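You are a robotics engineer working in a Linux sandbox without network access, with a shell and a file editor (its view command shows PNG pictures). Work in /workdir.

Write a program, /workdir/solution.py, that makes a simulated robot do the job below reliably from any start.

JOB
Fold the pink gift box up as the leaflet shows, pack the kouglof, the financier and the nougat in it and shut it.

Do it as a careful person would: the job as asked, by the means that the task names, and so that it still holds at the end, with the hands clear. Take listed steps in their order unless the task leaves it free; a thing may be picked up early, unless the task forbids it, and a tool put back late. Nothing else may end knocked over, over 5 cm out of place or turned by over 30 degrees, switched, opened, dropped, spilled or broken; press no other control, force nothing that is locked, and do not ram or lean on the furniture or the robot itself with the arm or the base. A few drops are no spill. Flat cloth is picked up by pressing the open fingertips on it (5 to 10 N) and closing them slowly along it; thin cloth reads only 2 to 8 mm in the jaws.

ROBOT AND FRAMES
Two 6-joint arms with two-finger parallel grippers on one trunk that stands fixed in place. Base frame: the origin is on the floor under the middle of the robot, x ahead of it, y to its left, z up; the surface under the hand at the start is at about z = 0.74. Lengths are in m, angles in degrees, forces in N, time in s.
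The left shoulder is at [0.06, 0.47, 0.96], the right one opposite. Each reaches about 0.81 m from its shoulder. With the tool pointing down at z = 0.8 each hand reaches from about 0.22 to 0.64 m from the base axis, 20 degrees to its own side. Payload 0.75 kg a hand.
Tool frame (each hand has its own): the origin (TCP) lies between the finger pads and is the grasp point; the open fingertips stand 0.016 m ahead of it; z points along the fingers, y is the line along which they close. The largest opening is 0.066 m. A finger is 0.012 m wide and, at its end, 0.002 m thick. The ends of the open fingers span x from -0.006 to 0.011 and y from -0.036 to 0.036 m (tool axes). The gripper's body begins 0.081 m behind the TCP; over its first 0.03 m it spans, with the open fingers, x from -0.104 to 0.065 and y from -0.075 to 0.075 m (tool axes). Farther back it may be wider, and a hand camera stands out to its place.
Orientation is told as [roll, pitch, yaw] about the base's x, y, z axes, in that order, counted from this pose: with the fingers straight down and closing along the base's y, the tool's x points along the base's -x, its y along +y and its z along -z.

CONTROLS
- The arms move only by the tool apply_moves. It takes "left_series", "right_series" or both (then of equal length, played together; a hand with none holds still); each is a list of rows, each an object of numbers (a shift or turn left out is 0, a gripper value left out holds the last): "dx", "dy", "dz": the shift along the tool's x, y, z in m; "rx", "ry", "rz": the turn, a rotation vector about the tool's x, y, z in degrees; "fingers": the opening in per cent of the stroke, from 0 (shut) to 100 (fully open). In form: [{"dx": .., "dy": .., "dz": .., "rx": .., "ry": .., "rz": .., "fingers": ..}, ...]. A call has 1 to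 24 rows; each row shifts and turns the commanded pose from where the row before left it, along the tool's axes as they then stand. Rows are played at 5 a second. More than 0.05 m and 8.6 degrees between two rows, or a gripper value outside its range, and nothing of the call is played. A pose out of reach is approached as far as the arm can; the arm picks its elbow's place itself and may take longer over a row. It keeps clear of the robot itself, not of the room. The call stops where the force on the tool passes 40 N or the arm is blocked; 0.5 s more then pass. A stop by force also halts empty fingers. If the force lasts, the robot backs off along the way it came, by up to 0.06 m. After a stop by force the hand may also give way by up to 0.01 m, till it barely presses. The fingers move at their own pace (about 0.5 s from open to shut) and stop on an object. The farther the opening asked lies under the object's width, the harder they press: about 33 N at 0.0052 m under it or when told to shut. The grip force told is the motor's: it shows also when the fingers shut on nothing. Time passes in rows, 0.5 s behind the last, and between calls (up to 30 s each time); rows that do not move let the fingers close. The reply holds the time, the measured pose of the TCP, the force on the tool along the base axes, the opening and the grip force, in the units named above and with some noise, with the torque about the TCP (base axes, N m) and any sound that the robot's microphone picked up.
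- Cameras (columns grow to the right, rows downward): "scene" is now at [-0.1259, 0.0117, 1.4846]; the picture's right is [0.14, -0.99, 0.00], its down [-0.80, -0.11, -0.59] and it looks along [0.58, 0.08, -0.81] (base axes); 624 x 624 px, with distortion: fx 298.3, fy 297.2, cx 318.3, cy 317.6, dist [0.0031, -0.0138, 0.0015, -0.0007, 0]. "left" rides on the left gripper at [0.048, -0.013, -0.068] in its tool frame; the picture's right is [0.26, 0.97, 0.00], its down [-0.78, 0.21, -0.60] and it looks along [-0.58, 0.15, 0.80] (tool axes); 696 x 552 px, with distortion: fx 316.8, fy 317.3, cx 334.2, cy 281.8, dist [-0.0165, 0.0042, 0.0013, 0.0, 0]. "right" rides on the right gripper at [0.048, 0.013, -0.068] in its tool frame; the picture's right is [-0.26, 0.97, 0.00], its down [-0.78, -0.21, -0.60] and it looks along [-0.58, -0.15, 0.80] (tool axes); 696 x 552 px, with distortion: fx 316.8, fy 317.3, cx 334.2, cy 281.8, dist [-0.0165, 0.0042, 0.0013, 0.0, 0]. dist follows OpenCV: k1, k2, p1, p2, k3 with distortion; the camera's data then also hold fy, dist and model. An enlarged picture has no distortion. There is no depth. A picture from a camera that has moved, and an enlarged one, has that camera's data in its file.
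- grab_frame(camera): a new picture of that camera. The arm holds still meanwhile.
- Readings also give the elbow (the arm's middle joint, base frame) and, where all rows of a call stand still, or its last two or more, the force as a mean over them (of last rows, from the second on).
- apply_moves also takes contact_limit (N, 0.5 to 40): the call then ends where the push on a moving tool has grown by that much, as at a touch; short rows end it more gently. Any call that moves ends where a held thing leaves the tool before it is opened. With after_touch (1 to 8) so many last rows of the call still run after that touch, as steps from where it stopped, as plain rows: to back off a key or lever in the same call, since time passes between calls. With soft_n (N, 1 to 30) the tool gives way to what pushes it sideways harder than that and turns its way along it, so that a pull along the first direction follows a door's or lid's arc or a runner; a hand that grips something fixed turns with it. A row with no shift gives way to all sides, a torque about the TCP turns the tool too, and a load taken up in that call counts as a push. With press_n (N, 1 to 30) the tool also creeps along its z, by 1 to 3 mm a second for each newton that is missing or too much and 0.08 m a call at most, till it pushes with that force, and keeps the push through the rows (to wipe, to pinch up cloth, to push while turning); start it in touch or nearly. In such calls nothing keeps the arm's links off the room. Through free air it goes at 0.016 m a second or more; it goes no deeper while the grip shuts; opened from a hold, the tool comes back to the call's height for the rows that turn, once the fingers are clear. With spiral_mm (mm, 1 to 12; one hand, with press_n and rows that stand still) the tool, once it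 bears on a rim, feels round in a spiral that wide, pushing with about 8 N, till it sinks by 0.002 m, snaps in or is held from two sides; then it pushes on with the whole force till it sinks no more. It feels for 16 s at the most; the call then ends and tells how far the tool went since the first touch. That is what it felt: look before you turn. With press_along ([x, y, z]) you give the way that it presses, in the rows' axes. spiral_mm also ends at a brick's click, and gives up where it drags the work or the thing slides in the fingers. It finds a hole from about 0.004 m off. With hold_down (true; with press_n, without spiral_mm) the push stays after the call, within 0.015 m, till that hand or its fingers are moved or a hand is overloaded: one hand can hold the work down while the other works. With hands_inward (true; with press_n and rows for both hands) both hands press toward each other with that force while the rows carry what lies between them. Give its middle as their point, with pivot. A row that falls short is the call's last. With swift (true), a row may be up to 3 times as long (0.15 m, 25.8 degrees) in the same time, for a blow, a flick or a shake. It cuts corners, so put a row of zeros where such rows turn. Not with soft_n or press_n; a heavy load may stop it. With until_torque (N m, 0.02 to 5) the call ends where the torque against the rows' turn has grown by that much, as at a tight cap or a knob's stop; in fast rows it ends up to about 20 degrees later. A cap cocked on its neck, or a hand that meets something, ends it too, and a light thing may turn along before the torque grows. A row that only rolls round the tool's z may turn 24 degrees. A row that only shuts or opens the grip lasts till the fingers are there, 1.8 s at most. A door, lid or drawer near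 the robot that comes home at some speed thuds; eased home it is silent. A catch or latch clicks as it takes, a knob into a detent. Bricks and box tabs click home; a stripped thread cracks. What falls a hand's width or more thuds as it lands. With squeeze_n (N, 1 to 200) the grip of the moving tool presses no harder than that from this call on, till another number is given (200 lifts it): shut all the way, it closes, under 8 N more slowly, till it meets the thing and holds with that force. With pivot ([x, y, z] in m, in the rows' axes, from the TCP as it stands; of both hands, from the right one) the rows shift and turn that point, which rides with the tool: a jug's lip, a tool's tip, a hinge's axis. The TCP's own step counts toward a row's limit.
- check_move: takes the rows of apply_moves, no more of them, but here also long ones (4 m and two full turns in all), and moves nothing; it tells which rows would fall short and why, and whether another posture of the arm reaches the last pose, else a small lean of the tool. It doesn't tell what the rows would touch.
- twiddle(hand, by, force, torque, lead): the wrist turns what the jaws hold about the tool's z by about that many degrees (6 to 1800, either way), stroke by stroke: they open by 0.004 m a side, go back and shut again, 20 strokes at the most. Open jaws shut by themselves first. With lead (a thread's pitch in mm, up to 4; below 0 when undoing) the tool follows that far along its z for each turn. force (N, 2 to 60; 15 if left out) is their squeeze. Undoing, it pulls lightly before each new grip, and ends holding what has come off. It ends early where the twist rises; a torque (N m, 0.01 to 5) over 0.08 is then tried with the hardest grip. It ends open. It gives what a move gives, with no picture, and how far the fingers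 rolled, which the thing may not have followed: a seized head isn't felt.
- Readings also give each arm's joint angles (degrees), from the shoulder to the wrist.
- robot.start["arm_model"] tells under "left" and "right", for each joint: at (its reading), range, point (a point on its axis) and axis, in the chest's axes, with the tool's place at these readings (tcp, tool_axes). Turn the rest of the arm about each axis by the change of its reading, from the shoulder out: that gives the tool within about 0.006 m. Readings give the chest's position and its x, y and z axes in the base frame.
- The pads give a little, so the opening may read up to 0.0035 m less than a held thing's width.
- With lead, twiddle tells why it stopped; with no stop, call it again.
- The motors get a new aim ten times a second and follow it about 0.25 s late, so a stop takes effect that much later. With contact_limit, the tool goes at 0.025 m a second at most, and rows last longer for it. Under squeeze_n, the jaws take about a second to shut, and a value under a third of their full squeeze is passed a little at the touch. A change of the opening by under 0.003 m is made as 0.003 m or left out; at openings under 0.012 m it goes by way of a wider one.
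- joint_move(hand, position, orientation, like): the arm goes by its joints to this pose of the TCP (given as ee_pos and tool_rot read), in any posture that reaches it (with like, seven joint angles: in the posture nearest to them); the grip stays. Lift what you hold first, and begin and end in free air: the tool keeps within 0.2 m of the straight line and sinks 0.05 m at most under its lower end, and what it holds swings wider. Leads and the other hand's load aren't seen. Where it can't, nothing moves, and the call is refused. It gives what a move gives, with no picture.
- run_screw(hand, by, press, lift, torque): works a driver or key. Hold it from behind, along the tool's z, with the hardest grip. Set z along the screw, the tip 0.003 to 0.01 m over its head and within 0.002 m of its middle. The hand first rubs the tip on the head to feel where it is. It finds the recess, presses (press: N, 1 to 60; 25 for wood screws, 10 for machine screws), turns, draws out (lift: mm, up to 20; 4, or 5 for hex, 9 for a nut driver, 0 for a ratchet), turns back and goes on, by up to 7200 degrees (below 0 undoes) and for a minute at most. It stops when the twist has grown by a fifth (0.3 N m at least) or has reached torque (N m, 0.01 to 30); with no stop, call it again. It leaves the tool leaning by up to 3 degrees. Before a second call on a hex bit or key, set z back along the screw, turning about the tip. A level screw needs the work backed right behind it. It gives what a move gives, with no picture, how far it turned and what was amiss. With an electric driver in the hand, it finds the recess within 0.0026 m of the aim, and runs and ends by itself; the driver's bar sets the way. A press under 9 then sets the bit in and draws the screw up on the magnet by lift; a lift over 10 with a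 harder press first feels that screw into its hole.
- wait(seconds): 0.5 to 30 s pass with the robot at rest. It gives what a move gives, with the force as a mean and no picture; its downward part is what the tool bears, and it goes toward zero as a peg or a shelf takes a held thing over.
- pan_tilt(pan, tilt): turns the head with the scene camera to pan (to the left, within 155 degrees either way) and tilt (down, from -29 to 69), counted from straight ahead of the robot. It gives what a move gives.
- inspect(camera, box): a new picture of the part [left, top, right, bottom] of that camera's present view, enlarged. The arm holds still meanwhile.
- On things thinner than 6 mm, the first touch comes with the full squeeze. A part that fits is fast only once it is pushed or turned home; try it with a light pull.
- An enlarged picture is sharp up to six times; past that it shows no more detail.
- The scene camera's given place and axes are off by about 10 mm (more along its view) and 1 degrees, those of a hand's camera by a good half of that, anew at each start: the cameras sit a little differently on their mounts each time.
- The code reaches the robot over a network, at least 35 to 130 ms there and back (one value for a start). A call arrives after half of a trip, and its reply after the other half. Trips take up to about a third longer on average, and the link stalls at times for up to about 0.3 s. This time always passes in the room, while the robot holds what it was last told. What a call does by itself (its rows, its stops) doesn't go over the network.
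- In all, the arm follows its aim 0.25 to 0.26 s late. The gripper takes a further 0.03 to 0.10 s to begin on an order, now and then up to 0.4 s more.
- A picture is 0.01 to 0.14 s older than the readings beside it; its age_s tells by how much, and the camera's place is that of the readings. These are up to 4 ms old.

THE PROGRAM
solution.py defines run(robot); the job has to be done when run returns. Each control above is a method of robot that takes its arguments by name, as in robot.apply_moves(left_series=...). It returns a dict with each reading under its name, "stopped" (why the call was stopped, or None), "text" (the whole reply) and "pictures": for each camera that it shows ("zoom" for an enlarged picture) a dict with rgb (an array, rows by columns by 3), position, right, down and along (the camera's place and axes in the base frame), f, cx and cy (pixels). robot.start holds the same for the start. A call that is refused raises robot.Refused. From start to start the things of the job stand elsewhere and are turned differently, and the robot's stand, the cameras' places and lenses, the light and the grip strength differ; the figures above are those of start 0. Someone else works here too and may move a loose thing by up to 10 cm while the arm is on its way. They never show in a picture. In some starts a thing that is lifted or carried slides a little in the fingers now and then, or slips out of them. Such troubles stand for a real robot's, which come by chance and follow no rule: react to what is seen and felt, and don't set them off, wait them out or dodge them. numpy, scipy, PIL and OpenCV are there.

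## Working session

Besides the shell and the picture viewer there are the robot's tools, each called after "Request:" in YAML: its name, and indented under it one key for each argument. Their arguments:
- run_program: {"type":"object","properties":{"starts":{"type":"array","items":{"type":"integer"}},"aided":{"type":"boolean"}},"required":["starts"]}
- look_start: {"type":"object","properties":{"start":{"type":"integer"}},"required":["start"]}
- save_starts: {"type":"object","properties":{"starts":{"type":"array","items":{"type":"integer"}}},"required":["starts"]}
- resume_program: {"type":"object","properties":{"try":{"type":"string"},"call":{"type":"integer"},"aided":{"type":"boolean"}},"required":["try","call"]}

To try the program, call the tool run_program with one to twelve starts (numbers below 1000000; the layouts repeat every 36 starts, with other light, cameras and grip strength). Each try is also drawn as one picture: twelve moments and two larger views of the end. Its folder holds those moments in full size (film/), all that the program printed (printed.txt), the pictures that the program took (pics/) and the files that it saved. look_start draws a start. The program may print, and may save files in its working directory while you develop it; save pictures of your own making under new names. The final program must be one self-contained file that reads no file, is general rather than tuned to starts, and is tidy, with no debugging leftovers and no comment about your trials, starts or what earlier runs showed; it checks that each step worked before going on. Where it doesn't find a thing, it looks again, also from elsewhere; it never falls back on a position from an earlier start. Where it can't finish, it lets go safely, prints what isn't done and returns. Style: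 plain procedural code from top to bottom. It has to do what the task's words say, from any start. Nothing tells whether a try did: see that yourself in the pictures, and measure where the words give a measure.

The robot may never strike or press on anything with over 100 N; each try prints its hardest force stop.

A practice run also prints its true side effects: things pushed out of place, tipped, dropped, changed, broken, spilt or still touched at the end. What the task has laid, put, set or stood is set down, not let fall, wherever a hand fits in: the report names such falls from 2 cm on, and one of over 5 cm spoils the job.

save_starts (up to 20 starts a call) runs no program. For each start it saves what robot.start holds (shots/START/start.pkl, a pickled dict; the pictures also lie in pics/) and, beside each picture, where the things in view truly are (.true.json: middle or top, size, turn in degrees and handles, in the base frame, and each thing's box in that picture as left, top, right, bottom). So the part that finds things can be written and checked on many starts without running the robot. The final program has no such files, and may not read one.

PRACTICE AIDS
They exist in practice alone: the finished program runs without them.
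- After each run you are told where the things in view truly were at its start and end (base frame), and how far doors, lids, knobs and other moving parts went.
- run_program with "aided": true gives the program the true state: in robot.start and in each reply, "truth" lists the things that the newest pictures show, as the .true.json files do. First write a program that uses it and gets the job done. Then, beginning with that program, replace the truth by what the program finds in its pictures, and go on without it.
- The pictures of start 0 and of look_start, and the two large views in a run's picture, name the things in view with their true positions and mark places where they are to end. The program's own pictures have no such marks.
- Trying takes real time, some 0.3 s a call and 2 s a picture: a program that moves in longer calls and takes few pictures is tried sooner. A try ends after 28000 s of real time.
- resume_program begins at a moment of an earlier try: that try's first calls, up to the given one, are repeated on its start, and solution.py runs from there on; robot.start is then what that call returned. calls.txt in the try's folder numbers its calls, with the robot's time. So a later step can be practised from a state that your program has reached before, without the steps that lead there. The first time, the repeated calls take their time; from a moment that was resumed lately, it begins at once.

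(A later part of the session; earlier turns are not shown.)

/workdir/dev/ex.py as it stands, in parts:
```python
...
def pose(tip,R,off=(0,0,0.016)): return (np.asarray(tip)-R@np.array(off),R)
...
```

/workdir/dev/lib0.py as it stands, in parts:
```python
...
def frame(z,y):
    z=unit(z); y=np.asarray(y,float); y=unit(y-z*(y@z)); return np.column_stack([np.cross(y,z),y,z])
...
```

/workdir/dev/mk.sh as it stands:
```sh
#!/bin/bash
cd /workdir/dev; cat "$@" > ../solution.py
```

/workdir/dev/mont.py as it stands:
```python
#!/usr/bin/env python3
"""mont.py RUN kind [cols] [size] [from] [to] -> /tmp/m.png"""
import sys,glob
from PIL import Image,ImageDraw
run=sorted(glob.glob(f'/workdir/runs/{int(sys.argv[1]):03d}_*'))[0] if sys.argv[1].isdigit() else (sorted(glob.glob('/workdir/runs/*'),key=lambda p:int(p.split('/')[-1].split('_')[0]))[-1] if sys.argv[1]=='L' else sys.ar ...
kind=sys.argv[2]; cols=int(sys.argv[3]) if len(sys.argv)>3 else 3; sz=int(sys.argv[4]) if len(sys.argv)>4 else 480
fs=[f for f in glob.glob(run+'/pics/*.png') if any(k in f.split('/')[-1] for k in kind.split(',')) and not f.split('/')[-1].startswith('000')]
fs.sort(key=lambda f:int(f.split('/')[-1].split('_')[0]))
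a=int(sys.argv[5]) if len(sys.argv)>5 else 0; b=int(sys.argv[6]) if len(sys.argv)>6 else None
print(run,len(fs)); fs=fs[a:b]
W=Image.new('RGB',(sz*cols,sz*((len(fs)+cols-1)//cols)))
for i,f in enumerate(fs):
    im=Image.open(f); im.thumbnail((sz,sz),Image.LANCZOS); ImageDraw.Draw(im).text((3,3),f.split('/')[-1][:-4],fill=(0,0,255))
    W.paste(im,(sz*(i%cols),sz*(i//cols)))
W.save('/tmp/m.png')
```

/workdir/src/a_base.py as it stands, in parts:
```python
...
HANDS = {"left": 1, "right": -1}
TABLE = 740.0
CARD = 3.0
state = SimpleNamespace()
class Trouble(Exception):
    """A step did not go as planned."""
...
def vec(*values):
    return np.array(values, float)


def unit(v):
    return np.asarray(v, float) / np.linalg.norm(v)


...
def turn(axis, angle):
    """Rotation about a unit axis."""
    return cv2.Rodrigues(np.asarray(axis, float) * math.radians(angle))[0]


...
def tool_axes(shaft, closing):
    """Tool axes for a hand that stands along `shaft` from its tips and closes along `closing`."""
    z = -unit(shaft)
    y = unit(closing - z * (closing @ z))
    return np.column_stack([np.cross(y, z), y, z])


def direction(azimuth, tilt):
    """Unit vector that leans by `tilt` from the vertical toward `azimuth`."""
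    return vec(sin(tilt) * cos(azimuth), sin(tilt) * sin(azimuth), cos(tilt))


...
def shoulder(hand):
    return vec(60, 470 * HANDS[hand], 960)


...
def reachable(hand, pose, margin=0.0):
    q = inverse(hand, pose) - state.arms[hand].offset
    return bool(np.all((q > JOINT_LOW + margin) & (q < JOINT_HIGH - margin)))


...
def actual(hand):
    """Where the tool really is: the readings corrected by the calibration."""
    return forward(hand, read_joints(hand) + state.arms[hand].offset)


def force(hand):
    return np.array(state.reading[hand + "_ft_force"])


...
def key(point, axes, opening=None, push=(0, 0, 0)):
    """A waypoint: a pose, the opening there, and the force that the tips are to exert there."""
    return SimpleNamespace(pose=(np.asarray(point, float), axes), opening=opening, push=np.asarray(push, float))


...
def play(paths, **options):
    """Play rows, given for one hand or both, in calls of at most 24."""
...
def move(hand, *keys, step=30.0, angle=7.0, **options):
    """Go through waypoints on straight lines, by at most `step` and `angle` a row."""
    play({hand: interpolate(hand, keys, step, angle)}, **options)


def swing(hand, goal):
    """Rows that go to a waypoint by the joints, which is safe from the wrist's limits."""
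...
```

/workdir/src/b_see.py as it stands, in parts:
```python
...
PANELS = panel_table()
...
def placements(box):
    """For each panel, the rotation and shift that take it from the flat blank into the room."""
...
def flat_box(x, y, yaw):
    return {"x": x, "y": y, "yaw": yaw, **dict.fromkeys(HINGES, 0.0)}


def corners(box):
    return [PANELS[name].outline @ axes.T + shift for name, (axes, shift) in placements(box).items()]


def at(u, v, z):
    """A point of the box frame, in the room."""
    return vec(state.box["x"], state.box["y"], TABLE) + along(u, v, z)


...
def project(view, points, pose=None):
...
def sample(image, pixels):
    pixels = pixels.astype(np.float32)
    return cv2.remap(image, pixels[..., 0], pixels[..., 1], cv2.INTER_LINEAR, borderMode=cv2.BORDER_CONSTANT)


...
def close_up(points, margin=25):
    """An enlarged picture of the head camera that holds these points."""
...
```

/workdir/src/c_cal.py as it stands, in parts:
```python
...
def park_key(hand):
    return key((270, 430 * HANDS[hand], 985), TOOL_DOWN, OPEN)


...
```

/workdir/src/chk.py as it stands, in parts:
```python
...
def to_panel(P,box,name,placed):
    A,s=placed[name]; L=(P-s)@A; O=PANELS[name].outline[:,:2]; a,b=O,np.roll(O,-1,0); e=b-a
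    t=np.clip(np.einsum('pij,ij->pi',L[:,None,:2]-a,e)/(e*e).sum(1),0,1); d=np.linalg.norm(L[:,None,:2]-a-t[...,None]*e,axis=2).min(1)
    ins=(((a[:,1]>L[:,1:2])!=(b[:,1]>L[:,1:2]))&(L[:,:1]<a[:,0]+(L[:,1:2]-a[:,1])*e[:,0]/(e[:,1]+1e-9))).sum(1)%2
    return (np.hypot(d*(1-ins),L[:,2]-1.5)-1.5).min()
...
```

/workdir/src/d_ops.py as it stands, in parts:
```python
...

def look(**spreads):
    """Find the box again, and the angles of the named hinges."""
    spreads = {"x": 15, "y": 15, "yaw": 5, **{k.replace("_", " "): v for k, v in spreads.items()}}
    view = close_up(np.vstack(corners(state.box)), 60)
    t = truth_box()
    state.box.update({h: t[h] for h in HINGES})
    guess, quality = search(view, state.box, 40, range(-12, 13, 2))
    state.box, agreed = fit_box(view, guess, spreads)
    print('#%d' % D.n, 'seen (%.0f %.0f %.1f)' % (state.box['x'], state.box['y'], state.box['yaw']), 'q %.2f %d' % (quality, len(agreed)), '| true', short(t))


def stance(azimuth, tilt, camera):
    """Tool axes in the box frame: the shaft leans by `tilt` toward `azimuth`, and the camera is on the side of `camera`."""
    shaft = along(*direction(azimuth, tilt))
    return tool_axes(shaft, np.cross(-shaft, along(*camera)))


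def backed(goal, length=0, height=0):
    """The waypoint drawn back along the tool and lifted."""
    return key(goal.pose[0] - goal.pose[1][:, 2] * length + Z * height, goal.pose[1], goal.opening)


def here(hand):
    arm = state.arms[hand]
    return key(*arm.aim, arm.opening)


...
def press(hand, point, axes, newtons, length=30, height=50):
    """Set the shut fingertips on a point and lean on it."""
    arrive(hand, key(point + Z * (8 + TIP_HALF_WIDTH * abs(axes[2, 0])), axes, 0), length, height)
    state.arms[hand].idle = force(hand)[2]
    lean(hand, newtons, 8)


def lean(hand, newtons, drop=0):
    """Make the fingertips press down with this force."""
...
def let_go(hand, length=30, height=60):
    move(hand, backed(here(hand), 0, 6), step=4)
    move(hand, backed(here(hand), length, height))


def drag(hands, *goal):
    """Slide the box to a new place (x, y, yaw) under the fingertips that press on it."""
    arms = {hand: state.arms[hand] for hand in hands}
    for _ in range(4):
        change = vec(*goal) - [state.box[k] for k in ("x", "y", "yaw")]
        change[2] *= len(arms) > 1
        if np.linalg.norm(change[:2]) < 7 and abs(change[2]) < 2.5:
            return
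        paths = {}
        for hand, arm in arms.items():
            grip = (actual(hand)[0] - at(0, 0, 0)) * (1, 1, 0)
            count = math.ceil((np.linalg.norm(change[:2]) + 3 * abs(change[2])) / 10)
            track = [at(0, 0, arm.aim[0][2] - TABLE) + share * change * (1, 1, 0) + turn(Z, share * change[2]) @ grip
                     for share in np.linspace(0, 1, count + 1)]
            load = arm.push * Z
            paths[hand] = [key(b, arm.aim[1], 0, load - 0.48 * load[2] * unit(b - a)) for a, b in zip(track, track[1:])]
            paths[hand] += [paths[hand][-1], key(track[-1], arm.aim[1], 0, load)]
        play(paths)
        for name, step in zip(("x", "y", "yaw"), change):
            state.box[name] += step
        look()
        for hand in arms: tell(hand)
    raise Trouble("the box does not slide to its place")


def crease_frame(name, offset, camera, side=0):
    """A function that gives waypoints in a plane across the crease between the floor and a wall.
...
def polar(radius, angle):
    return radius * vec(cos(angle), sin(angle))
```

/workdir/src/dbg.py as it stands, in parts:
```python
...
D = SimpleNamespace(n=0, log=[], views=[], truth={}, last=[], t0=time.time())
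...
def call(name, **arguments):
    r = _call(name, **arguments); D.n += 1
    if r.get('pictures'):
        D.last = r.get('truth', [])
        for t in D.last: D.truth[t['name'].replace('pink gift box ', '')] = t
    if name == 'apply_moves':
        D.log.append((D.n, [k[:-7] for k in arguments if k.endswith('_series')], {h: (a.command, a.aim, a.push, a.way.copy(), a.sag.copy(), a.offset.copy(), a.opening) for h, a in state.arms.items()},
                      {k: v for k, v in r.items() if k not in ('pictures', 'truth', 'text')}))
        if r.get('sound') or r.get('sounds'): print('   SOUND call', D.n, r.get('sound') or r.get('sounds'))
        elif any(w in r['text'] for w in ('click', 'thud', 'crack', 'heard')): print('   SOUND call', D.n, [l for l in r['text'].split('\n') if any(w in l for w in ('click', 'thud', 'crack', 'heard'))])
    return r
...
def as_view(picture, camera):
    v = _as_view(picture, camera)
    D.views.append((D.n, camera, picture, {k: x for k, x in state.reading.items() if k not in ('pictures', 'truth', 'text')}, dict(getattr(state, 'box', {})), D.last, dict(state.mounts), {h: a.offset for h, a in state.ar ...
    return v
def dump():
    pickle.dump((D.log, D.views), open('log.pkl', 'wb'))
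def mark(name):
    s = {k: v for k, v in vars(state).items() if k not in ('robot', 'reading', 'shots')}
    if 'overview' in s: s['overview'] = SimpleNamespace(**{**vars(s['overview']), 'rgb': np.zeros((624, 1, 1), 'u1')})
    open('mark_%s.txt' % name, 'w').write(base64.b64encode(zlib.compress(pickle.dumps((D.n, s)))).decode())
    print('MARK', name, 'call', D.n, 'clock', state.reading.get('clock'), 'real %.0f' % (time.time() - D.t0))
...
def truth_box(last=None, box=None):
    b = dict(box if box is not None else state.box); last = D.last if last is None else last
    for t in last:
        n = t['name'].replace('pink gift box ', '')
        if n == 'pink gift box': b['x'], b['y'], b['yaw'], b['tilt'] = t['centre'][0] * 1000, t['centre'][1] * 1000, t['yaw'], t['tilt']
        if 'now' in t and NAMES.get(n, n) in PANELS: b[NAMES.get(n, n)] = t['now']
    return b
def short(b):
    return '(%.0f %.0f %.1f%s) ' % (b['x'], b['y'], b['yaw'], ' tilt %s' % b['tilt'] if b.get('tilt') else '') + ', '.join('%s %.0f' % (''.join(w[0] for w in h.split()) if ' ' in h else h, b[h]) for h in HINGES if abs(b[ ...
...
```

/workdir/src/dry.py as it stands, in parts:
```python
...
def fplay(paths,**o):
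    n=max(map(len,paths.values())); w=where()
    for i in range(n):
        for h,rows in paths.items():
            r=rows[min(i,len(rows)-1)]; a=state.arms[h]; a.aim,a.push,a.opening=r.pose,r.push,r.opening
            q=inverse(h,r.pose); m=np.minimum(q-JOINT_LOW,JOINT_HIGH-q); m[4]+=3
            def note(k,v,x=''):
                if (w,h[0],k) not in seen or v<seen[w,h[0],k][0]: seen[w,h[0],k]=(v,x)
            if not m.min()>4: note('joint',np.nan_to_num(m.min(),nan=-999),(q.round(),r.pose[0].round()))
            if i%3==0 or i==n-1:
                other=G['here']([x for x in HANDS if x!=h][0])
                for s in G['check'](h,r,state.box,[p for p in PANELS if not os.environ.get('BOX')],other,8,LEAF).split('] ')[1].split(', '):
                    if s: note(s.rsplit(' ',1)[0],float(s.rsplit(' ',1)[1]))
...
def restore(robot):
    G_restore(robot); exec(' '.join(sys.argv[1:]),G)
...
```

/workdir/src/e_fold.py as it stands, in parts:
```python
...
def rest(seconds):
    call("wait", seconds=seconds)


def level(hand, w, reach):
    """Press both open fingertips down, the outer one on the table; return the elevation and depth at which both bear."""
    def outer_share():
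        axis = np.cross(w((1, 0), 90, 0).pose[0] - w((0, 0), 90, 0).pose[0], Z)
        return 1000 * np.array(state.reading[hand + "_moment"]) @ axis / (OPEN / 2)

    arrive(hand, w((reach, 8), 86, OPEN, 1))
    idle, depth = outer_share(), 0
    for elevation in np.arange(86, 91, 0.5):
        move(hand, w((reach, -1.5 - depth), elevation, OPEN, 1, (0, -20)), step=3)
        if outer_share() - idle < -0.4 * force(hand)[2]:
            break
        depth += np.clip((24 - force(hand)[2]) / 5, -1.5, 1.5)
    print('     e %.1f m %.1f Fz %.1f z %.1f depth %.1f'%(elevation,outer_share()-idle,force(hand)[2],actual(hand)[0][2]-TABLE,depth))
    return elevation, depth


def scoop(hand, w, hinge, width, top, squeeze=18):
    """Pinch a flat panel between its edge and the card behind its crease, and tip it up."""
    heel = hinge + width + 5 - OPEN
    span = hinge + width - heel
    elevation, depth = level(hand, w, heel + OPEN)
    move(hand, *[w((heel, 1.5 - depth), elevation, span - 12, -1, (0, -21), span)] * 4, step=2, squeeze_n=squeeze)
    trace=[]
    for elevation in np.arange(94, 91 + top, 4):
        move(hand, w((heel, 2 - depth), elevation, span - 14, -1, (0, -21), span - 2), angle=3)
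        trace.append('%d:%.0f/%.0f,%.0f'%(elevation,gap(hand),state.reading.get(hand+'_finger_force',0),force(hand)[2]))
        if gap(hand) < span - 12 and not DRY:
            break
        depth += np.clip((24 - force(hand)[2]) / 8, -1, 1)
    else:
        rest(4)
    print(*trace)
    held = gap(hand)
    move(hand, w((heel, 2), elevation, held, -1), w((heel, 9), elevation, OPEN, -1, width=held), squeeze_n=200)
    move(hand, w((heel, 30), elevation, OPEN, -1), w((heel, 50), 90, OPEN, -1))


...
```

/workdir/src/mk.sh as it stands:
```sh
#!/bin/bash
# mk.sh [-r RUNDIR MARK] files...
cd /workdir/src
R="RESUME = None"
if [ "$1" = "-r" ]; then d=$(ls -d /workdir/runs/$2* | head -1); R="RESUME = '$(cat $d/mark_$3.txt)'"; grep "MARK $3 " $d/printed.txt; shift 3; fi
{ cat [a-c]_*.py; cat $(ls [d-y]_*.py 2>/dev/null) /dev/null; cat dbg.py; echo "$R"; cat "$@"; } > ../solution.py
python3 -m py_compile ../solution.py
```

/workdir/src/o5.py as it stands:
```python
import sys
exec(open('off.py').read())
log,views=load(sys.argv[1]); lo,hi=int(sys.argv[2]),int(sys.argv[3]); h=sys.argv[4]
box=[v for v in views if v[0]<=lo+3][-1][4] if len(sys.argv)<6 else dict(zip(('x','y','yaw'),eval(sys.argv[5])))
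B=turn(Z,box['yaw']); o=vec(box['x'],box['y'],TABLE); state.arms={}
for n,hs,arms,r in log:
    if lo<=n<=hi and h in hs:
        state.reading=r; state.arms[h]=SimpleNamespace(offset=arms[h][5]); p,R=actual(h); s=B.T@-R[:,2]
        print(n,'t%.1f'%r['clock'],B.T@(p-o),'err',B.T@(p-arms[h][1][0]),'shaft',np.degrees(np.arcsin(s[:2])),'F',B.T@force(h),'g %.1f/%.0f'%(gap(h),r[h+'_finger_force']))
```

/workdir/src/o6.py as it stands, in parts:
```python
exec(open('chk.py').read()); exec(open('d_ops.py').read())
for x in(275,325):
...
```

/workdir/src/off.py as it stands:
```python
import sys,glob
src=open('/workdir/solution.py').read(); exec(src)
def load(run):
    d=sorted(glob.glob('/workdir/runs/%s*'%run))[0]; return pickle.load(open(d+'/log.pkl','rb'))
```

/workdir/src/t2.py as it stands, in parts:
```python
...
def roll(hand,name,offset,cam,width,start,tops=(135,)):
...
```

```bash
cd /workdir/src; cat > lay.py <<'E'
import json,glob,pickle
exec(open('/workdir/src/chk.py').read())
LAY={}
for s in range(20):
    T={}
    for f in glob.glob('/workdir/shots/%d/pics/*.true.json'%s):
        for t in json.load(open(f))['things']: T[t['name']]=t
    b=T['pink gift box']; f=T['financier']; c=np.array(f['centre'][:2])*1000
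    k,n=[np.array(T[x]['centre'][:2])*1000 for x in('kouglof','nougat')]; a=unit(k-n); w=vec(-a[1],a[0])
    LAY[s]=dict(box=(b['centre'][0]*1000,b['centre'][1]*1000,b['yaw']),dish=np.array([c+i*130*a+j*55*w for i,j in((1,1),(1,-1),(-1,-1),(-1,1))]),cakes=[k,c,n],yaw=f['yaw'])
def clear(box,dish):
    P=np.concatenate([np.linspace(p,q,30) for p,q in zip(dish,np.roll(dish,-1,0))]); P=np.c_[P,np.full(len(P),TABLE+1.5)]; pl=placements(box)
    return min(to_panel(P,box,n,pl) for n in PANELS if abs(pl[n][0][2,2])>.9)
if __name__=='__main__':
  for s,L in LAY.items():
    r=[]
    for x,yaw in((385,-90),(340,-90),(385,-105),(325,-64)):
        b={**flat_box(x,0,yaw),'back':0 if yaw==-64 else 90}
        y=300
        while y>0 and clear({**b,'y':y},L['dish'])>15: y-=10
        r.append(y+10)
    print(s,np.round(L['box']),'dish',np.round(L['cakes'][1]),'%4.0f'%L['yaw'],'min y',r,'cake dist',[round(np.linalg.norm(c-(60,-470))) for c in L['cakes']])
E
python3 lay.py
```

```text
0 [ 347.  216. -121.] dish [ 365. -113.]  116 min y [230, 210, 210, 210] cake dist [544, 470, 398]
1 [319. 148. -77.] dish [ 410. -235.]  110 min y [80, 70, 60, 60] cake dist [500, 422, 345]
2 [326. 110. -89.] dish [ 513. -229.]   97 min y [70, 60, 60, 60] cake dist [588, 513, 438]
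3 [305. 180. -99.] dish [462. -85.]  -81 min y [220, 210, 210, 210] cake dist [493, 557, 624]
4 [347. 188. -55.] dish [ 404. -231.]  -92 min y [80, 80, 80, 70] cake dist [358, 419, 485]
5 [388. 157. -80.] dish [ 554. -155.]   98 min y [130, 10, 30, 120] cake dist [659, 586, 514]
6 [376. 142. -71.] dish [ 412. -244.]   97 min y [60, 60, 60, 60] cake dist [492, 418, 348]
7 [ 244.  147. -112.] dish [ 360. -209.]  107 min y [120, 110, 110, 100] cake dist [471, 398, 326]
8 [377. 146. -91.] dish [ 510. -178.]  110 min y [100, 90, 90, 80] cake dist [615, 536, 459]
9 [247. 174. -94.] dish [ 463. -121.]  -92 min y [190, 190, 190, 180] cake dist [478, 533, 594]
10 [218.  32. -80.] dish [ 420. -259.]   64 min y [90, 100, 90, 70] cake dist [466, 417, 379]
11 [318. 246. -98.] dish [ 548. -138.]   14 min y [10, 10, 10, 190] cake dist [568, 590, 622]
12 [285.  36. -77.] dish [ 515. -241.]    7 min y [130, 10, 10, 100] cake dist [488, 509, 541]
13 [455. 234. -52.] dish [502. -99.]   65 min y [260, 230, 200, 240] cake dist [615, 577, 549]
14 [346. 164. -97.] dish [ 531. -146.]   -2 min y [10, 10, 10, 190] cake dist [529, 572, 623]
15 [313. 247. -62.] dish [439. -88.]  -84 min y [220, 210, 210, 210] cake dist [478, 538, 602]
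16 [381. 310. -92.] dish [396. -99.]   70 min y [230, 250, 230, 210] cake dist [536, 501, 476]
17 [ 264.  135. -117.] dish [ 349. -213.]  116 min y [140, 120, 110, 120] cake dist [464, 387, 310]
18 [ 353.  270. -114.] dish [412. -77.]  -97 min y [240, 240, 240, 230] cake dist [486, 528, 578]
19 [ 295.  251. -100.] dish [ 398. -114.]   53 min y [250, 260, 260, 220] cake dist [505, 491, 488]
```

```bash
cd /workdir/src; cat > /tmp/tops.py <<'E'
import pickle
exec(open('/workdir/src/chk.py').read())
state.mounts={'scene':np.zeros(6)}
tiles=[]
for s in range(20):
    st=pickle.load(open('/workdir/shots/%d/start.pkl'%s,'rb')); v=as_view(st['pictures']['scene'],'scene')
    xs=np.arange(800,100,-4.); ys=np.arange(700,-500,-4.); gy,gx=np.meshgrid(ys,xs)
    im=sample(v.rgb,project(v,np.dstack([gx,gy,np.full_like(gx,TABLE)]))).clip(0,255).astype('u1').copy()
    for y in(500,250,0): cv2.line(im,(int((700-y)/4),0),(int((700-y)/4),174),(0,0,255),1)
    for x in(600,400,200): cv2.line(im,(0,int((800-x)/4)),(299,int((800-x)/4)),(0,0,255),1)
    cv2.putText(im,str(s),(3,14),0,.5,(255,255,0),2); tiles.append(im)
from PIL import Image
Image.fromarray(np.vstack([np.hstack(tiles[i:i+4]) for i in range(0,20,4)])).save('/tmp/m.png')
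E
python3 /tmp/tops.py
```

```text
(no output)
```

View /tmp/m.png

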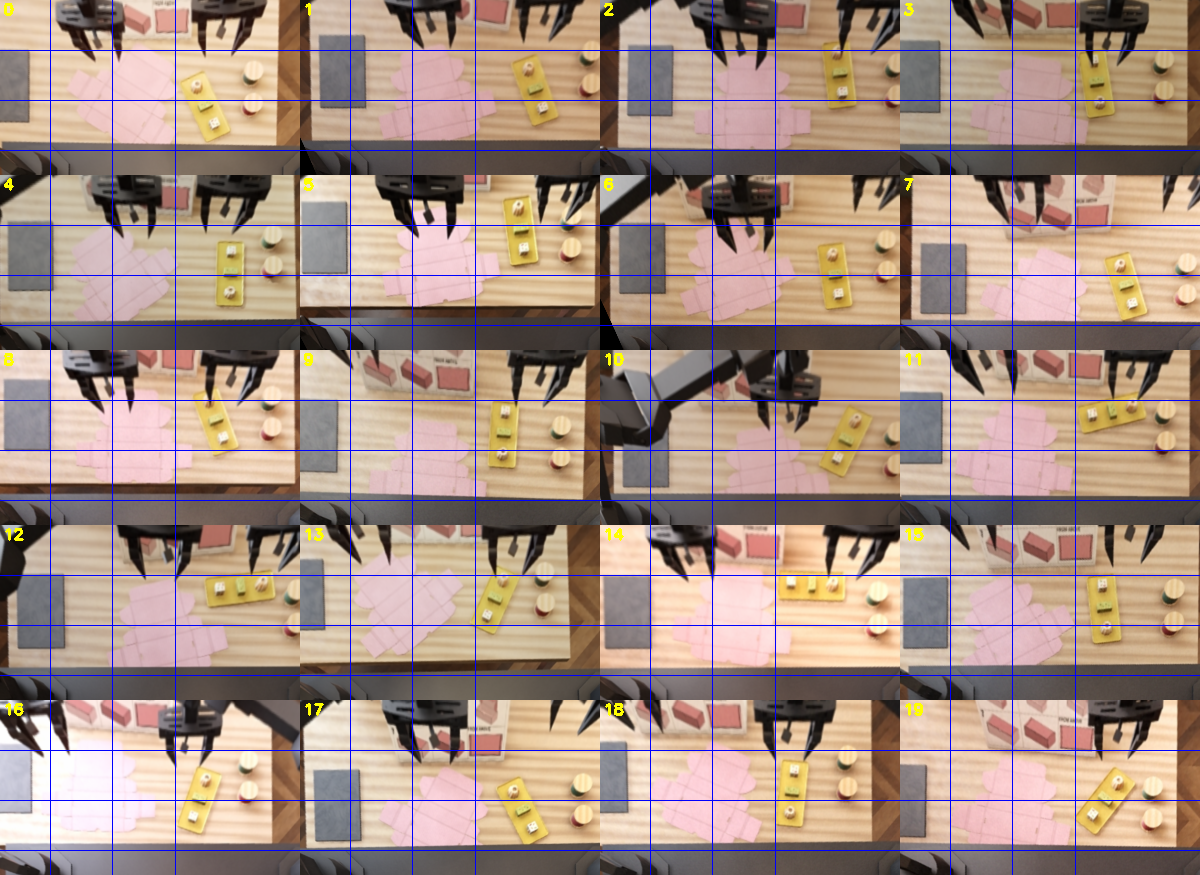

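```bash
cd /workdir/src; python3 - <<'E'
s=open('d_ops.py').read()
a=s.index('def look('); b=s.index('def stance')
s=s[:a]+s[b:]
open('d_ops.py','w').write(s)
s=open('dbg.py').read()
s+='''
def look(tag='', **spreads):
    v = close_up(np.vstack(corners(state.box)), 60)
    t = truth_box(box={**state.box, 'x': state.box['x'] - 8, 'y': state.box['y'] - 2})
    print('#%d' % D.n, tag, short(t)); t.pop('tilt', 0)
    state.box = {**t, 'x': t['x'] + 8, 'y': t['y'] + 2}
'''
open('dbg.py','w').write(s)
s=open('e_fold.py').read()
s+='''

def tip_up(hand, w, name, hinge, width):
    """Scoop a flat panel until its edge stays off the table.  `w` makes the crease's frame."""
    for _ in range(5):
        scoop(hand, w(), hinge, width, 40)
        state.box[name] = 20
        look()
        if state.box[name] > 12:
            return
    raise Trouble("the %s panel does not come off the table" % name)
'''
s=s.replace("    print('     e %.1f m %.1f Fz %.1f z %.1f depth %.1f'%(elevation,outer_share()-idle,force(hand)[2],actual(hand)[0][2]-TABLE,depth))\n","")
s=s.replace("    print(*trace)\n","    print('    scoop e0 %.1f d %.1f'%(e0,depth),*trace[:1],*trace[-2:])\n").replace("    trace=[]\n","    trace=[]; e0=elevation\n")
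open('e_fold.py','w').write(s)
E
cat > t12.py <<'E'
P3=['back','lid','flap','right wing']
def run(robot):
    try:
        restore(robot); hand='left'
        w=crease_frame('back',0,(-1,0,0),0)
        def behind(r,a,el,f): return w(polar(r,a)+polar(3.5,a-90),el,45,-1,polar(f,a+90))
        move(hand,behind(190,46,63,0),behind(175,65,58,1),behind(150,85,58,2),behind(100,92,58,3),step=20)
        move(hand,behind(50,95,58,5),step=10)
        move(hand,*[behind(50,a,58+(a-95)*0.12,5+(a-95)*0.14) for a in range(99,146,4)],step=5); st(hand,w,P3,'end')
        rest(8); st(hand,w,P3,'held')
        move(hand,behind(50,120,60,3),behind(50,95,58,0),behind(55,75,55,0),step=10); move(hand,backed(here(hand),130)); state.box.update(back=85,lid=-12); look('off'); mark('back')
        move(hand,key(at(-190,110,150),stance(150,30,(0,-1,0)),0))
        press('left',at(-85,-10,CARD),stance(195,35,(0,-1,0)),22); lean('right',22)
        drag(HANDS,392,247,-90); let_go('left',60,40); let_go('right',80,60); play({'right':swing('right',park_key('right'))}); look('s2'); mark('s2')
        tip_up('left',lambda:crease_frame('left outer',-22,(0,1,0)),'left inner',65,55.8)
        move('left',key(at(-170,-60,110),here('left').pose[1]),key(at(170,-60,110),here('left').pose[1]))
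        tip_up('left',lambda:crease_frame('right outer',-22,(0,1,0)),'right inner',65,55.8); mark('strips')
    except Trouble as e: print('TROUBLE',e)
    finally: dump()
E
./mk.sh -r 045 b t12.py; BOX=1 python3 dry.py
```

```text
MARK b call 128 clock 199.6 real 48
TROUBLE the left arm does not reach [370. 448. 834.]

run:896 press:683 arrive:676 l: tips-lid 0; tips-flap -1; tips-left wing 6;
run:896 press:683 arrive:677 l: joint -1 [  37.   18.  157.  166.   30. -100.] [279. 268. 752.]; brkt-left wing 1; cam-plat 7;
run:896 press:685 l: joint -2 [  37.   20.  157.  167.   32. -101.] [279. 268. 744.]; brkt-left wing -1; cam-plat 7;
run:897 drag:722 l: joint 1 [  35.   20.  156.  164.   32. -101.] [285. 272. 744.]; brkt-left wing -1; fing-back -1; fing-lid 6; fing-left back ear -1; fing-left wing -1; tips-back -1; tips-lid 5; tips-left back ear -1; tips-left wing 3; rail-left wing -1;
run:897 drag:722 r: brkt-right wing -1; joint -6 [54. 74. 34. 46. 47.  8.] [372. 162. 744.];
run:897 drag:722 l: rail-lid -1; body-left wing -1; cam-left back ear -1; cam-back 2; cam-left wing -1;
run:897 drag:722 r: fing-right back ear 8;
run:897 let_go:701 r: joint -6 [54. 74. 34. 46. 47.  9.] [372. 162. 745.]; brkt-right wing -1;
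run:897 let_go:702 r: joint 1 [54. 67. 42. 47. 46.  6.] [374. 150. 773.]; brkt-right wing -1;
```

```bash
cd /workdir/src; cat > /tmp/r1.py <<'E'
import pickle
exec(open('/workdir/src/chk.py').read()); exec(open('/workdir/src/d_ops.py').read())
st=pickle.load(open('/workdir/shots/8/start.pkl','rb')); print([j['range'] for j in st['arm_model']['right']['joints']] if 'joints' in st['arm_model']['right'] else st['arm_model']['right'])
for z in(3,35,60):
  out=[]
  for tilt in(0,15,30,40,46,52,60,75):
    r=850
    while r>300:
        p=shoulder('right')*(1,1,0)+direction(60,90)*r+Z*(TABLE+z); ax=tool_axes(direction(240,tilt+1e-3),direction(150,90))
        if reachable('right',(p,ax)): break
        r-=2
    out.append((tilt,r))
  print(z,out)
E
python3 /tmp/r1.py
```

```text
{'at': [51.21, 12.71, 0.0, 79.33, -0.05, 89.19, 50.97], 'range': [[-175.0, 175.0], [-104.0, 70.0], [0.0, 0.0], [2.0, 178.0], [-175.0, 175.0], [-105.0, 126.0], [-175.0, 175.0]], 'point': [[0.06, -0.47, -0.0481], [0.06, -0.47, 0.0], [0.06, -0.47, 0.0], [0.1378, -0.3733, 0.2795], [0.263, -0.2175, 0.2724], [0.3256, -0.1396, 0.2688], [0.3242, -0.1414, 0.1641]], 'axis': [[0.0, 0.0, 1.0], [-0.7795, 0.6265, 0.0], [0.0, 0.0, 0.0], [-0.7795, 0.6265, 0.0], [0.6261, 0.779, -0.0357], [-0.7795, 0.6264, -0.0009], [-0.0128, -0.0173, -0.9998]], 'slides': [False, False, False, False, False, False, False], 'tcp': [0.3231, -0.143, 0.0691], 'tool_axes': [[-0.9999, -0.0034, 0.0121], [-0.0036, 0.9998, -0.0173], [-0.012, -0.0173, -0.9998]]}
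3 [(0, 590), (15, 646), (30, 692), (40, 716), (46, 726), (52, 734), (60, 300), (75, 300)]
35 [(0, 596), (15, 650), (30, 700), (40, 726), (46, 738), (52, 748), (60, 300), (75, 300)]
60 [(0, 596), (15, 652), (30, 704), (40, 732), (46, 746), (52, 756), (60, 766), (75, 300)]
```

```bash
cd /workdir/src; python3 - <<'E'
s=open('d_ops.py').read()
s=s.replace('''            track = [at(0, 0, arm.aim[0][2] - TABLE) + share * change * (1, 1, 0) + turn(Z, share * change[2]) @ grip
                     for share in np.linspace(0, 1, count + 1)]
            load = arm.push * Z
            paths[hand] = [key(b, arm.aim[1], 0, load - 0.48 * load[2] * unit(b - a)) for a, b in zip(track, track[1:])]
            paths[hand] += [paths[hand][-1], key(track[-1], arm.aim[1], 0, load)]
''','''            centre, load = at(0, 0, arm.aim[0][2] - TABLE), arm.push * Z
            track = [(centre + share * change * (1, 1, 0) + turn(Z, share * change[2]) @ grip,
                      turn(Z, share * change[2]) @ arm.aim[1]) for share in np.linspace(0, 1, count + 1)]
            paths[hand] = [key(*b, 0, load - 0.48 * load[2] * unit(b[0] - a[0])) for a, b in zip(track, track[1:])]
            paths[hand] += [paths[hand][-1], key(*track[-1], 0, load)]
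''')
open('d_ops.py','w').write(s)
s=open('dry.py').read()
s=s.replace("            if i%3==0 or i==n-1:","            if (i%3==0 or i==n-1) and 'drag' not in w:")
open('dry.py','w').write(s)
s=open('t12.py').read()
a=s.index("        move(hand,key(at(-190"); b=s.index("    except")
s=s[:a]+'''        S=stance(-90,18,(-1,0,0))
        move(hand,key(at(-100,130,260),here(hand).pose[1],0)); play({hand:swing(hand,key(at(-100,20,260),stance(-90,5,(-1,0,0)),0))})
        press('left',at(-85,0,CARD),S,22,90,20); lean('right',22)
        drag(HANDS,392,247,-108); let_go('left',60,40); let_go('right',80,60); play({'right':swing('right',park_key('right'))}); look('s2'); mark('s2')
        tip_up('left',lambda:crease_frame('left outer',-22,(0,1,0)),'left inner',65,55.8)
        move('left',key(at(-170,-60,110),here('left').pose[1]),key(at(170,-60,110),here('left').pose[1]))
        tip_up('left',lambda:crease_frame('right outer',-22,(0,1,0)),'right inner',65,55.8); mark('strips')
'''+s[b:]
open('t12.py','w').write(s)
E
./mk.sh -r 045 b t12.py; BOX=1 python3 dry.py
```

```text
MARK b call 128 clock 199.6 real 48
    scoop e0 87.0 d 3.8 94:47/0,21 126:47/0,21 130:47/0,21
    scoop e0 87.0 d 3.8 94:47/0,21 126:47/0,21 130:47/0,21

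run:898 drag:722 r: joint 4 [65. 58. 67. 11.  9. 67.] [345. 153. 744.];
run:899 tip_up:812 scoop:787 l: joint -6 [   9.   26.  118.  -14.   36. -178.] [432. 441. 747.];
run:899 tip_up:812 scoop:797 l: joint -5 [  8.  20. 117. -10.  43. 177.] [433. 444. 792.];
run:900 l: joint -7 [ 17.   5. 123.  -0.  51. 179.] [370. 373. 850.];
run:901 tip_up:812 scoop:787 l: joint -7 [  49.   34.  104.   37.   35. -179.] [311.  68. 754.];
run:901 tip_up:812 scoop:797 l: joint -7 [  48.   29.  105.   38.   39. -179.] [311.  68. 792.];
```

```bash
cd /workdir/src; sed -i "s/crease_frame('left outer',-22,(0,1,0))/crease_frame('left outer',-28,(0,-1,0),16)/; s/crease_frame('right outer',-22,(0,1,0))/crease_frame('right outer',-28,(0,-1,0),16)/" t12.py; ./mk.sh -r 045 b t12.py; BOX=1 python3 dry.py; python3 dry.py "PANELS_SKIP=1" >/dev/null
```

```text
MARK b call 128 clock 199.6 real 48
    scoop e0 87.0 d 3.8 94:47/0,21 126:47/0,21 130:47/0,21
    scoop e0 87.0 d 3.8 94:47/0,21 126:47/0,21 130:47/0,21

run:898 drag:722 r: joint 4 [65. 58. 67. 11.  9. 67.] [345. 153. 744.];
```

Request:
resume_program:
  try: "045_start8"
  call: 128
  aided: true

```text
start 8: the program ran to its end; ended at 205 s after 2 calls; force stops 1, the hardest at 46 N; side effects: wj parcel is still touched; wj parcel flap is still touched; picture: runs/046_start8/film.png
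truly, at the start (base frame, m): pink gift box middle [0.377, 0.146, 0.741], turned -91.0 degrees; kouglof middle [0.586, -0.151, 0.755], turned 110.0 degrees; pink gift box inside top [0.381, 0.146, 0.743], turned -91.0 degrees; financier middle [0.51, -0.178, 0.753], turned 110.0 degrees; nougat middle [0.435, -0.205, 0.754], turned 110.0 degrees; pink gift box front wall middle [0.297, 0.148, 0.741], turned to 0.0 degrees (shut 90.0, open 0.0); pink gift box right front ear middle [0.295, 0.021, 0.741], turned to -0.0 degrees (shut 90.0, open 0.0); pink gift box back wall middle [0.458, 0.145, 0.741], turned to -0.0 degrees (shut 90.0, open 0.0); pink gift box left front ear middle [0.3, 0.275, 0.741], turned to -0.0 degrees (shut 90.0, open 0.0); pink gift box right outer wall middle [0.374, 0.009, 0.741], turned to -0.0 degrees (shut 90.0, open 0.0); pink gift box right inner wall middle [0.373, -0.055, 0.741], turned to 0.0 degrees (shut 90.0, open 0.0); pink gift box left outer wall middle [0.38, 0.284, 0.741], turned to -0.0 degrees (shut 90.0, open 0.0); pink gift box right wall top middle [0.374, -0.023, 0.741], turned to -0.0 degrees (shut 90.0, open 0.0); pink gift box right back ear middle [0.454, 0.018, 0.741], turned to 0.0 degrees (shut 90.0, open 0.0); pink gift box left wall top middle [0.38, 0.316, 0.741], turned to -0.0 degrees (shut 90.0, open 0.0); pink gift box left back ear middle [0.458, 0.272, 0.741], turned to 0.0 degrees (shut 90.0, open 0.0)
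truly, at the end (base frame, m): pink gift box middle [0.317, 0.193, 0.741], turned -64.0 degrees; kouglof middle [0.586, -0.151, 0.755], turned 110.0 degrees; pink gift box inside top [0.321, 0.195, 0.743], turned -64.0 degrees; nougat middle [0.435, -0.205, 0.754], turned 110.0 degrees; pink gift box tuck flap middle [0.363, 0.216, 0.845], turned to 50.2 degrees (shut 90.0, open 0.0); pink gift box right outer wall middle [0.377, 0.07, 0.742], turned to 0.0 degrees (shut 90.0, open 0.0); pink gift box right front ear middle [0.302, 0.044, 0.742], turned to 0.0 degrees (shut 90.0, open 0.0); pink gift box right wall top middle [0.391, 0.041, 0.742], turned to 0.4 degrees (shut 90.0, open 0.0); pink gift box lid middle [0.4, 0.234, 0.79], turned to 108.8 degrees (shut 90.0, open 0.0); pink gift box right back ear middle [0.444, 0.113, 0.742], turned to 0.5 degrees (shut 90.0, open 0.0); pink gift box right inner wall middle [0.405, 0.012, 0.742], turned to -0.0 degrees (shut 90.0, open 0.0); pink gift box front wall middle [0.245, 0.158, 0.742], turned to 0.1 degrees (shut 90.0, open 0.0); pink gift box right lid wing middle [0.452, 0.127, 0.79], turned to 0.0 degrees (shut 90.0, open 0.0); pink gift box back wall middle [0.39, 0.229, 0.742], turned to 1.3 degrees (shut 90.0, open 0.0); pink gift box left lid wing middle [0.349, 0.34, 0.79], turned to 0.0 degrees (shut 90.0, open 0.0); pink gift box left back ear middle [0.333, 0.343, 0.742], turned to 0.7 degrees (shut 90.0, open 0.0)
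truly, parts that move: pink gift box front wall turns from 90 (shut) to 0 (open) degrees: 0 at the start, 0 to 0.1 on the way, 0.1 at the end; pink gift box right front ear turns from 90 (shut) to 0 (open) degrees: -0 at the start, -0 to -0 on the way, 0 at the end; pink gift box back wall turns from 90 (shut) to 0 (open) degrees: -0 at the start, -0.1 to 99 on the way, 1.3 at the end; pink gift box left front ear turns from 90 (shut) to 0 (open) degrees: -0 at the start, -0 to -0 on the way, -0 at the end; pink gift box right outer wall turns from 90 (shut) to 0 (open) degrees: -0 at the start, -0 to -0 on the way, 0 at the end; pink gift box right inner wall turns from 90 (shut) to 0 (open) degrees: 0 at the start, 0 to 0 on the way, -0 at the end; pink gift box left outer wall turns from 90 (shut) to 0 (open) degrees: -0 at the start, -0 to -0 on the way, 0 at the end; pink gift box right wall top turns from 90 (shut) to 0 (open) degrees: -0 at the start, -0 to 0.4 on the way, 0.4 at the end
TROUBLE a move was stopped: stopped in row 3 (left hand): the force on the tool passed its limit at 46 N (the readings are from after the stop); the commanded pose is now the measured one
```

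```bash
cd /workdir/src; sed -i "s/move(hand,behind(190,46,63,0),/move(hand,w(polar(232,44),64,45,-1),behind(190,44,63,0),/" t12.py; ./mk.sh -r 045 b t12.py; BOX=1 python3 dry.py
```

```text
MARK b call 128 clock 199.6 real 48
    scoop e0 87.0 d 3.8 94:47/0,21 126:47/0,21 130:47/0,21
    scoop e0 87.0 d 3.8 94:47/0,21 126:47/0,21 130:47/0,21

run:898 drag:722 r: joint 4 [65. 58. 67. 11.  9. 67.] [345. 153. 744.];
```

Request:
resume_program:
  try: "045_start8"
  call: 128
  aided: true

```text
start 8: the program ran to its end; ended at 321 s after 79 calls; force stops 0; side effects: none; picture: runs/047_start8/film.png
truly, at the start (base frame, m): pink gift box middle [0.377, 0.146, 0.741], turned -91.0 degrees; kouglof middle [0.586, -0.151, 0.755], turned 110.0 degrees; pink gift box inside top [0.381, 0.146, 0.743], turned -91.0 degrees; financier middle [0.51, -0.178, 0.753], turned 110.0 degrees; nougat middle [0.435, -0.205, 0.754], turned 110.0 degrees; pink gift box front wall middle [0.297, 0.148, 0.741], turned to 0.0 degrees (shut 90.0, open 0.0); pink gift box right front ear middle [0.295, 0.021, 0.741], turned to -0.0 degrees (shut 90.0, open 0.0); pink gift box back wall middle [0.458, 0.145, 0.741], turned to -0.0 degrees (shut 90.0, open 0.0); pink gift box left front ear middle [0.3, 0.275, 0.741], turned to -0.0 degrees (shut 90.0, open 0.0); pink gift box right outer wall middle [0.374, 0.009, 0.741], turned to -0.0 degrees (shut 90.0, open 0.0); pink gift box right inner wall middle [0.373, -0.055, 0.741], turned to 0.0 degrees (shut 90.0, open 0.0); pink gift box left outer wall middle [0.38, 0.284, 0.741], turned to -0.0 degrees (shut 90.0, open 0.0); pink gift box right wall top middle [0.374, -0.023, 0.741], turned to -0.0 degrees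 (shut 90.0, open 0.0); pink gift box right back ear middle [0.454, 0.018, 0.741], turned to 0.0 degrees (shut 90.0, open 0.0); pink gift box left wall top middle [0.38, 0.316, 0.741], turned to -0.0 degrees (shut 90.0, open 0.0); pink gift box left back ear middle [0.458, 0.272, 0.741], turned to 0.0 degrees (shut 90.0, open 0.0)
truly, at the end (base frame, m): pink gift box middle [0.373, 0.223, 0.741], turned -107.0 degrees; kouglof middle [0.586, -0.151, 0.755], turned 110.0 degrees; pink gift box inside top [0.377, 0.222, 0.743], turned -107.0 degrees; financier middle [0.51, -0.178, 0.753], turned 110.0 degrees; nougat middle [0.435, -0.205, 0.754], turned 110.0 degrees; pink gift box right inner wall middle [0.314, 0.033, 0.752], turned to 20.8 degrees (shut 90.0, open 0.0); pink gift box right wall top middle [0.323, 0.061, 0.741], turned to -0.0 degrees (shut 90.0, open 0.0); pink gift box right outer wall middle [0.333, 0.092, 0.741], turned to -0.0 degrees (shut 90.0, open 0.0); pink gift box right front ear middle [0.26, 0.125, 0.742], turned to 0.0 degrees (shut 90.0, open 0.0); pink gift box right back ear middle [0.393, 0.084, 0.768], turned to -1.0 degrees (shut 90.0, open 0.0); pink gift box right lid wing middle [0.423, 0.084, 0.843], turned to -1.2 degrees (shut 90.0, open 0.0); pink gift box front wall middle [0.297, 0.247, 0.742], turned to 0.2 degrees (shut 90.0, open 0.0); pink gift box back wall middle [0.431, 0.205, 0.769], turned to 72.5 degrees (shut 90.0, open 0.0); pink gift box lid middle [0.458, 0.197, 0.843], turned to -5.3 degrees (shut 90.0, open 0.0); pink gift box tuck flap middle [0.48, 0.19, 0.914], turned to 14.3 degrees (shut 90.0, open 0.0); twine spool middle [0.465, -0.39, 0.757], turned 180.0 degrees
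truly, parts that move: pink gift box front wall turns from 90 (shut) to 0 (open) degrees: 0 at the start, 0 to 0.2 on the way, 0.2 at the end; pink gift box right front ear turns from 90 (shut) to 0 (open) degrees: -0 at the start, -0 to -0 on the way, 0 at the end; pink gift box back wall turns from 90 (shut) to 0 (open) degrees: -0 at the start, -0 to 137.5 on the way, 72.5 at the end; pink gift box left front ear turns from 90 (shut) to 0 (open) degrees: -0 at the start, -0 to -0 on the way, 0 at the end; pink gift box right outer wall turns from 90 (shut) to 0 (open) degrees: -0 at the start, -0.1 to 0.1 on the way, -0 at the end; pink gift box right inner wall turns from 90 (shut) to 0 (open) degrees: 0 at the start, 0 to 43.1 on the way, 20.8 at the end; pink gift box left outer wall turns from 90 (shut) to 0 (open) degrees: -0 at the start, -0.1 to 0.4 on the way, -0 at the end; pink gift box right wall top turns from 90 (shut) to 0 (open) degrees: -0 at the start, -0.3 to 0.5 on the way, -0 at the end
 end tip -1.7 21.8 F 5.7 13.7 g 44.5/2N a [136.5, -30.1, 14.3, -8.6] (315 193 -63)
 held tip -2.4 21.2 F 4.9 11.0 g 44.2/1N a [137.5, -31.8, 14.3, -8.4] (315 193 -63)
#137 off (315 193 -63.0) back 79, lid -6, flap 14
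MARK back call 137 clock 221.0 real 41
#148  (386 245 -104.0) back 71, lid -6, flap 14
     l tip [-91.7   5.9   3.5] err [-4.5  1.5  0.5] F [-3.8  3.4 22. ] gap 0.0 18.3N
     r tip [ 88.3 -19.8   2.3] err [2.7 9.4 0.6] F [-1.6 -0.3 23.6] gap 0.0 20.8N
#150  (387 244 -106.0) back 71, lid -6, flap 14
     l tip [-91.1   6.7   3.6] err [0.6 0.8 0.6] F [ 0.9  3.9 22.1] gap 0.0 18.5N
     r tip [ 88.7 -20.6   2.5] err [1.3 5.4 0.8] F [ 2.5 -0.5 22.5] gap 0.0 20.3N
#156 s2 (365 232 -106.0) back 72, lid -5, flap 14
MARK s2 call 156 clock 252.3 real 91
    scoop e0 88.5 d -2.2 94:51/11,12 126:51/10,26 130:51/9,27
#182  (368 219 -107.0) back 72, lid -5, flap 14, li 20
    scoop e0 88.0 d 6.4 94:53/16,14 126:52/13,29 130:52/14,26
#207  (373 223 -107.0) back 72, lid -5, flap 14, li 20, ri 21
MARK strips call 207 clock 320.6 real 175
```

```bash
cd /workdir/src; python3 o5.py 047 129 147 left 323,195,-63 | cut -c1-150; python3 o5.py 047 150 156 left 395,246,-106; python3 o5.py 047 150 156 right 395,246,-106; python3 ../dev/mont.py L zoom 3 420 2 8
```

```text
129 t203.8 [ 2.  69.3 90.6] err [-0.  -3.1  0.9] shaft [ 1.2 32. ] F [0.8 1.1 1.2] g 43.8/0
130 t205.4 [ 2.9 66.1 46.4] err [ 0.9 -5.4  6.8] shaft [ 1.2 32.9] F [-2.1  0.8 10.8] g 44.9/3
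131 t208.4 [ 3.  31.7 31.7] err [ 1.8 -4.   7.2] shaft [ 0.7 26.5] F [ 1.8  5.7 13.7] g 44.5/2
135 t219.3 [ 1.  90.3 40.2] err [-1.3  1.  -0.6] shaft [ 1.1 34.7] F [-2.2 -2.4  0.2] g 44.0/0
136 t221.0 [  2.4 165.3 145.8] err [-1.5  1.4 -1.5] shaft [ 1.1 34.9] F [-4.  -4.1 -0.4] g 44.0/0
138 t222.9 [-101.6  131.7  256.4] err [-1.6  1.7 -3.6] shaft [ 1.2 34.8] F [3.2 3.1 0.6] g 0.0/18
139 t224.9 [-101.2   23.   261.9] err [-1.2  3.   1.9] shaft [-0.3 -5.6] F [1.9 0.6 0.5] g 0.0/18
140 t226.6 [-83.9 -24.9 120.5] err [1.1 2.9 3.9] shaft [ -0.5 -18.7] F [0.5 0.1 1.4] g 0.0/18
141 t228.5 [-83.5   1.2  13.1] err [1.5 1.2 2.1] shaft [ -0.3 -18.4] F [-2.2 -0.7  1.4] g 0.0/18
142 t229.5 [-84.7   0.3  10.5] err [ 0.3  0.3 -0.5] shaft [ -0.2 -17.9] F [-0.9 -0.1  0.7] g 0.0/19
143 t230.9 [-87.9   0.1   3. ] err [-2.9  0.1  0. ] shaft [  0.2 -17.9] F [-2.4 -3.7 23.9] g 0.0/18
146 t238.1 [-79.3 151.4   3.3] err [-2.2  4.   0.3] shaft [-12.7 -12.3] F [-7.8 -8.6 22.1] g 0.0/18
147 t238.9 [-79.5 151.5   3.5] err [-2.4  4.1  0.5] shaft [-12.6 -12.4] F [-0.7  5.1 22. ] g 0.0/18
151 t242.4 [-90.8   6.9   7.8] err [ 0.8  0.9 -1.2] shaft [ -2.4 -17.6] F [ 0.4  0.1 -2.3] g 0.0/19
152 t243.8 [-93.2 -12.  105.3] err [ 0.3  0.5 -0.8] shaft [ -2.5 -17.8] F [-0.1  0.2 -2.1] g 0.0/18
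153 t245.3 [ 88.6 -22.4   2.1] err [ 1.2  3.7 -5.6] shaft [ 41.1 -15.8] F [-1.4  0.9 -1.2] g 0.0/20
154 t246.9 [142.3 -46.8 115.2] err [ 1.7  1.1 -8.1] shaft [ 41.  -15.8] F [-3.7 -1.1 -0.5] g 0.0/20
155 t252.3 [679.4  61.7 244.5] err [-4.8 -4.5 -0.5] shaft [2.1 0.1] F [-1.5  1.3  1.3] g 65.5/0
/workdir/runs/047_start8 9
```

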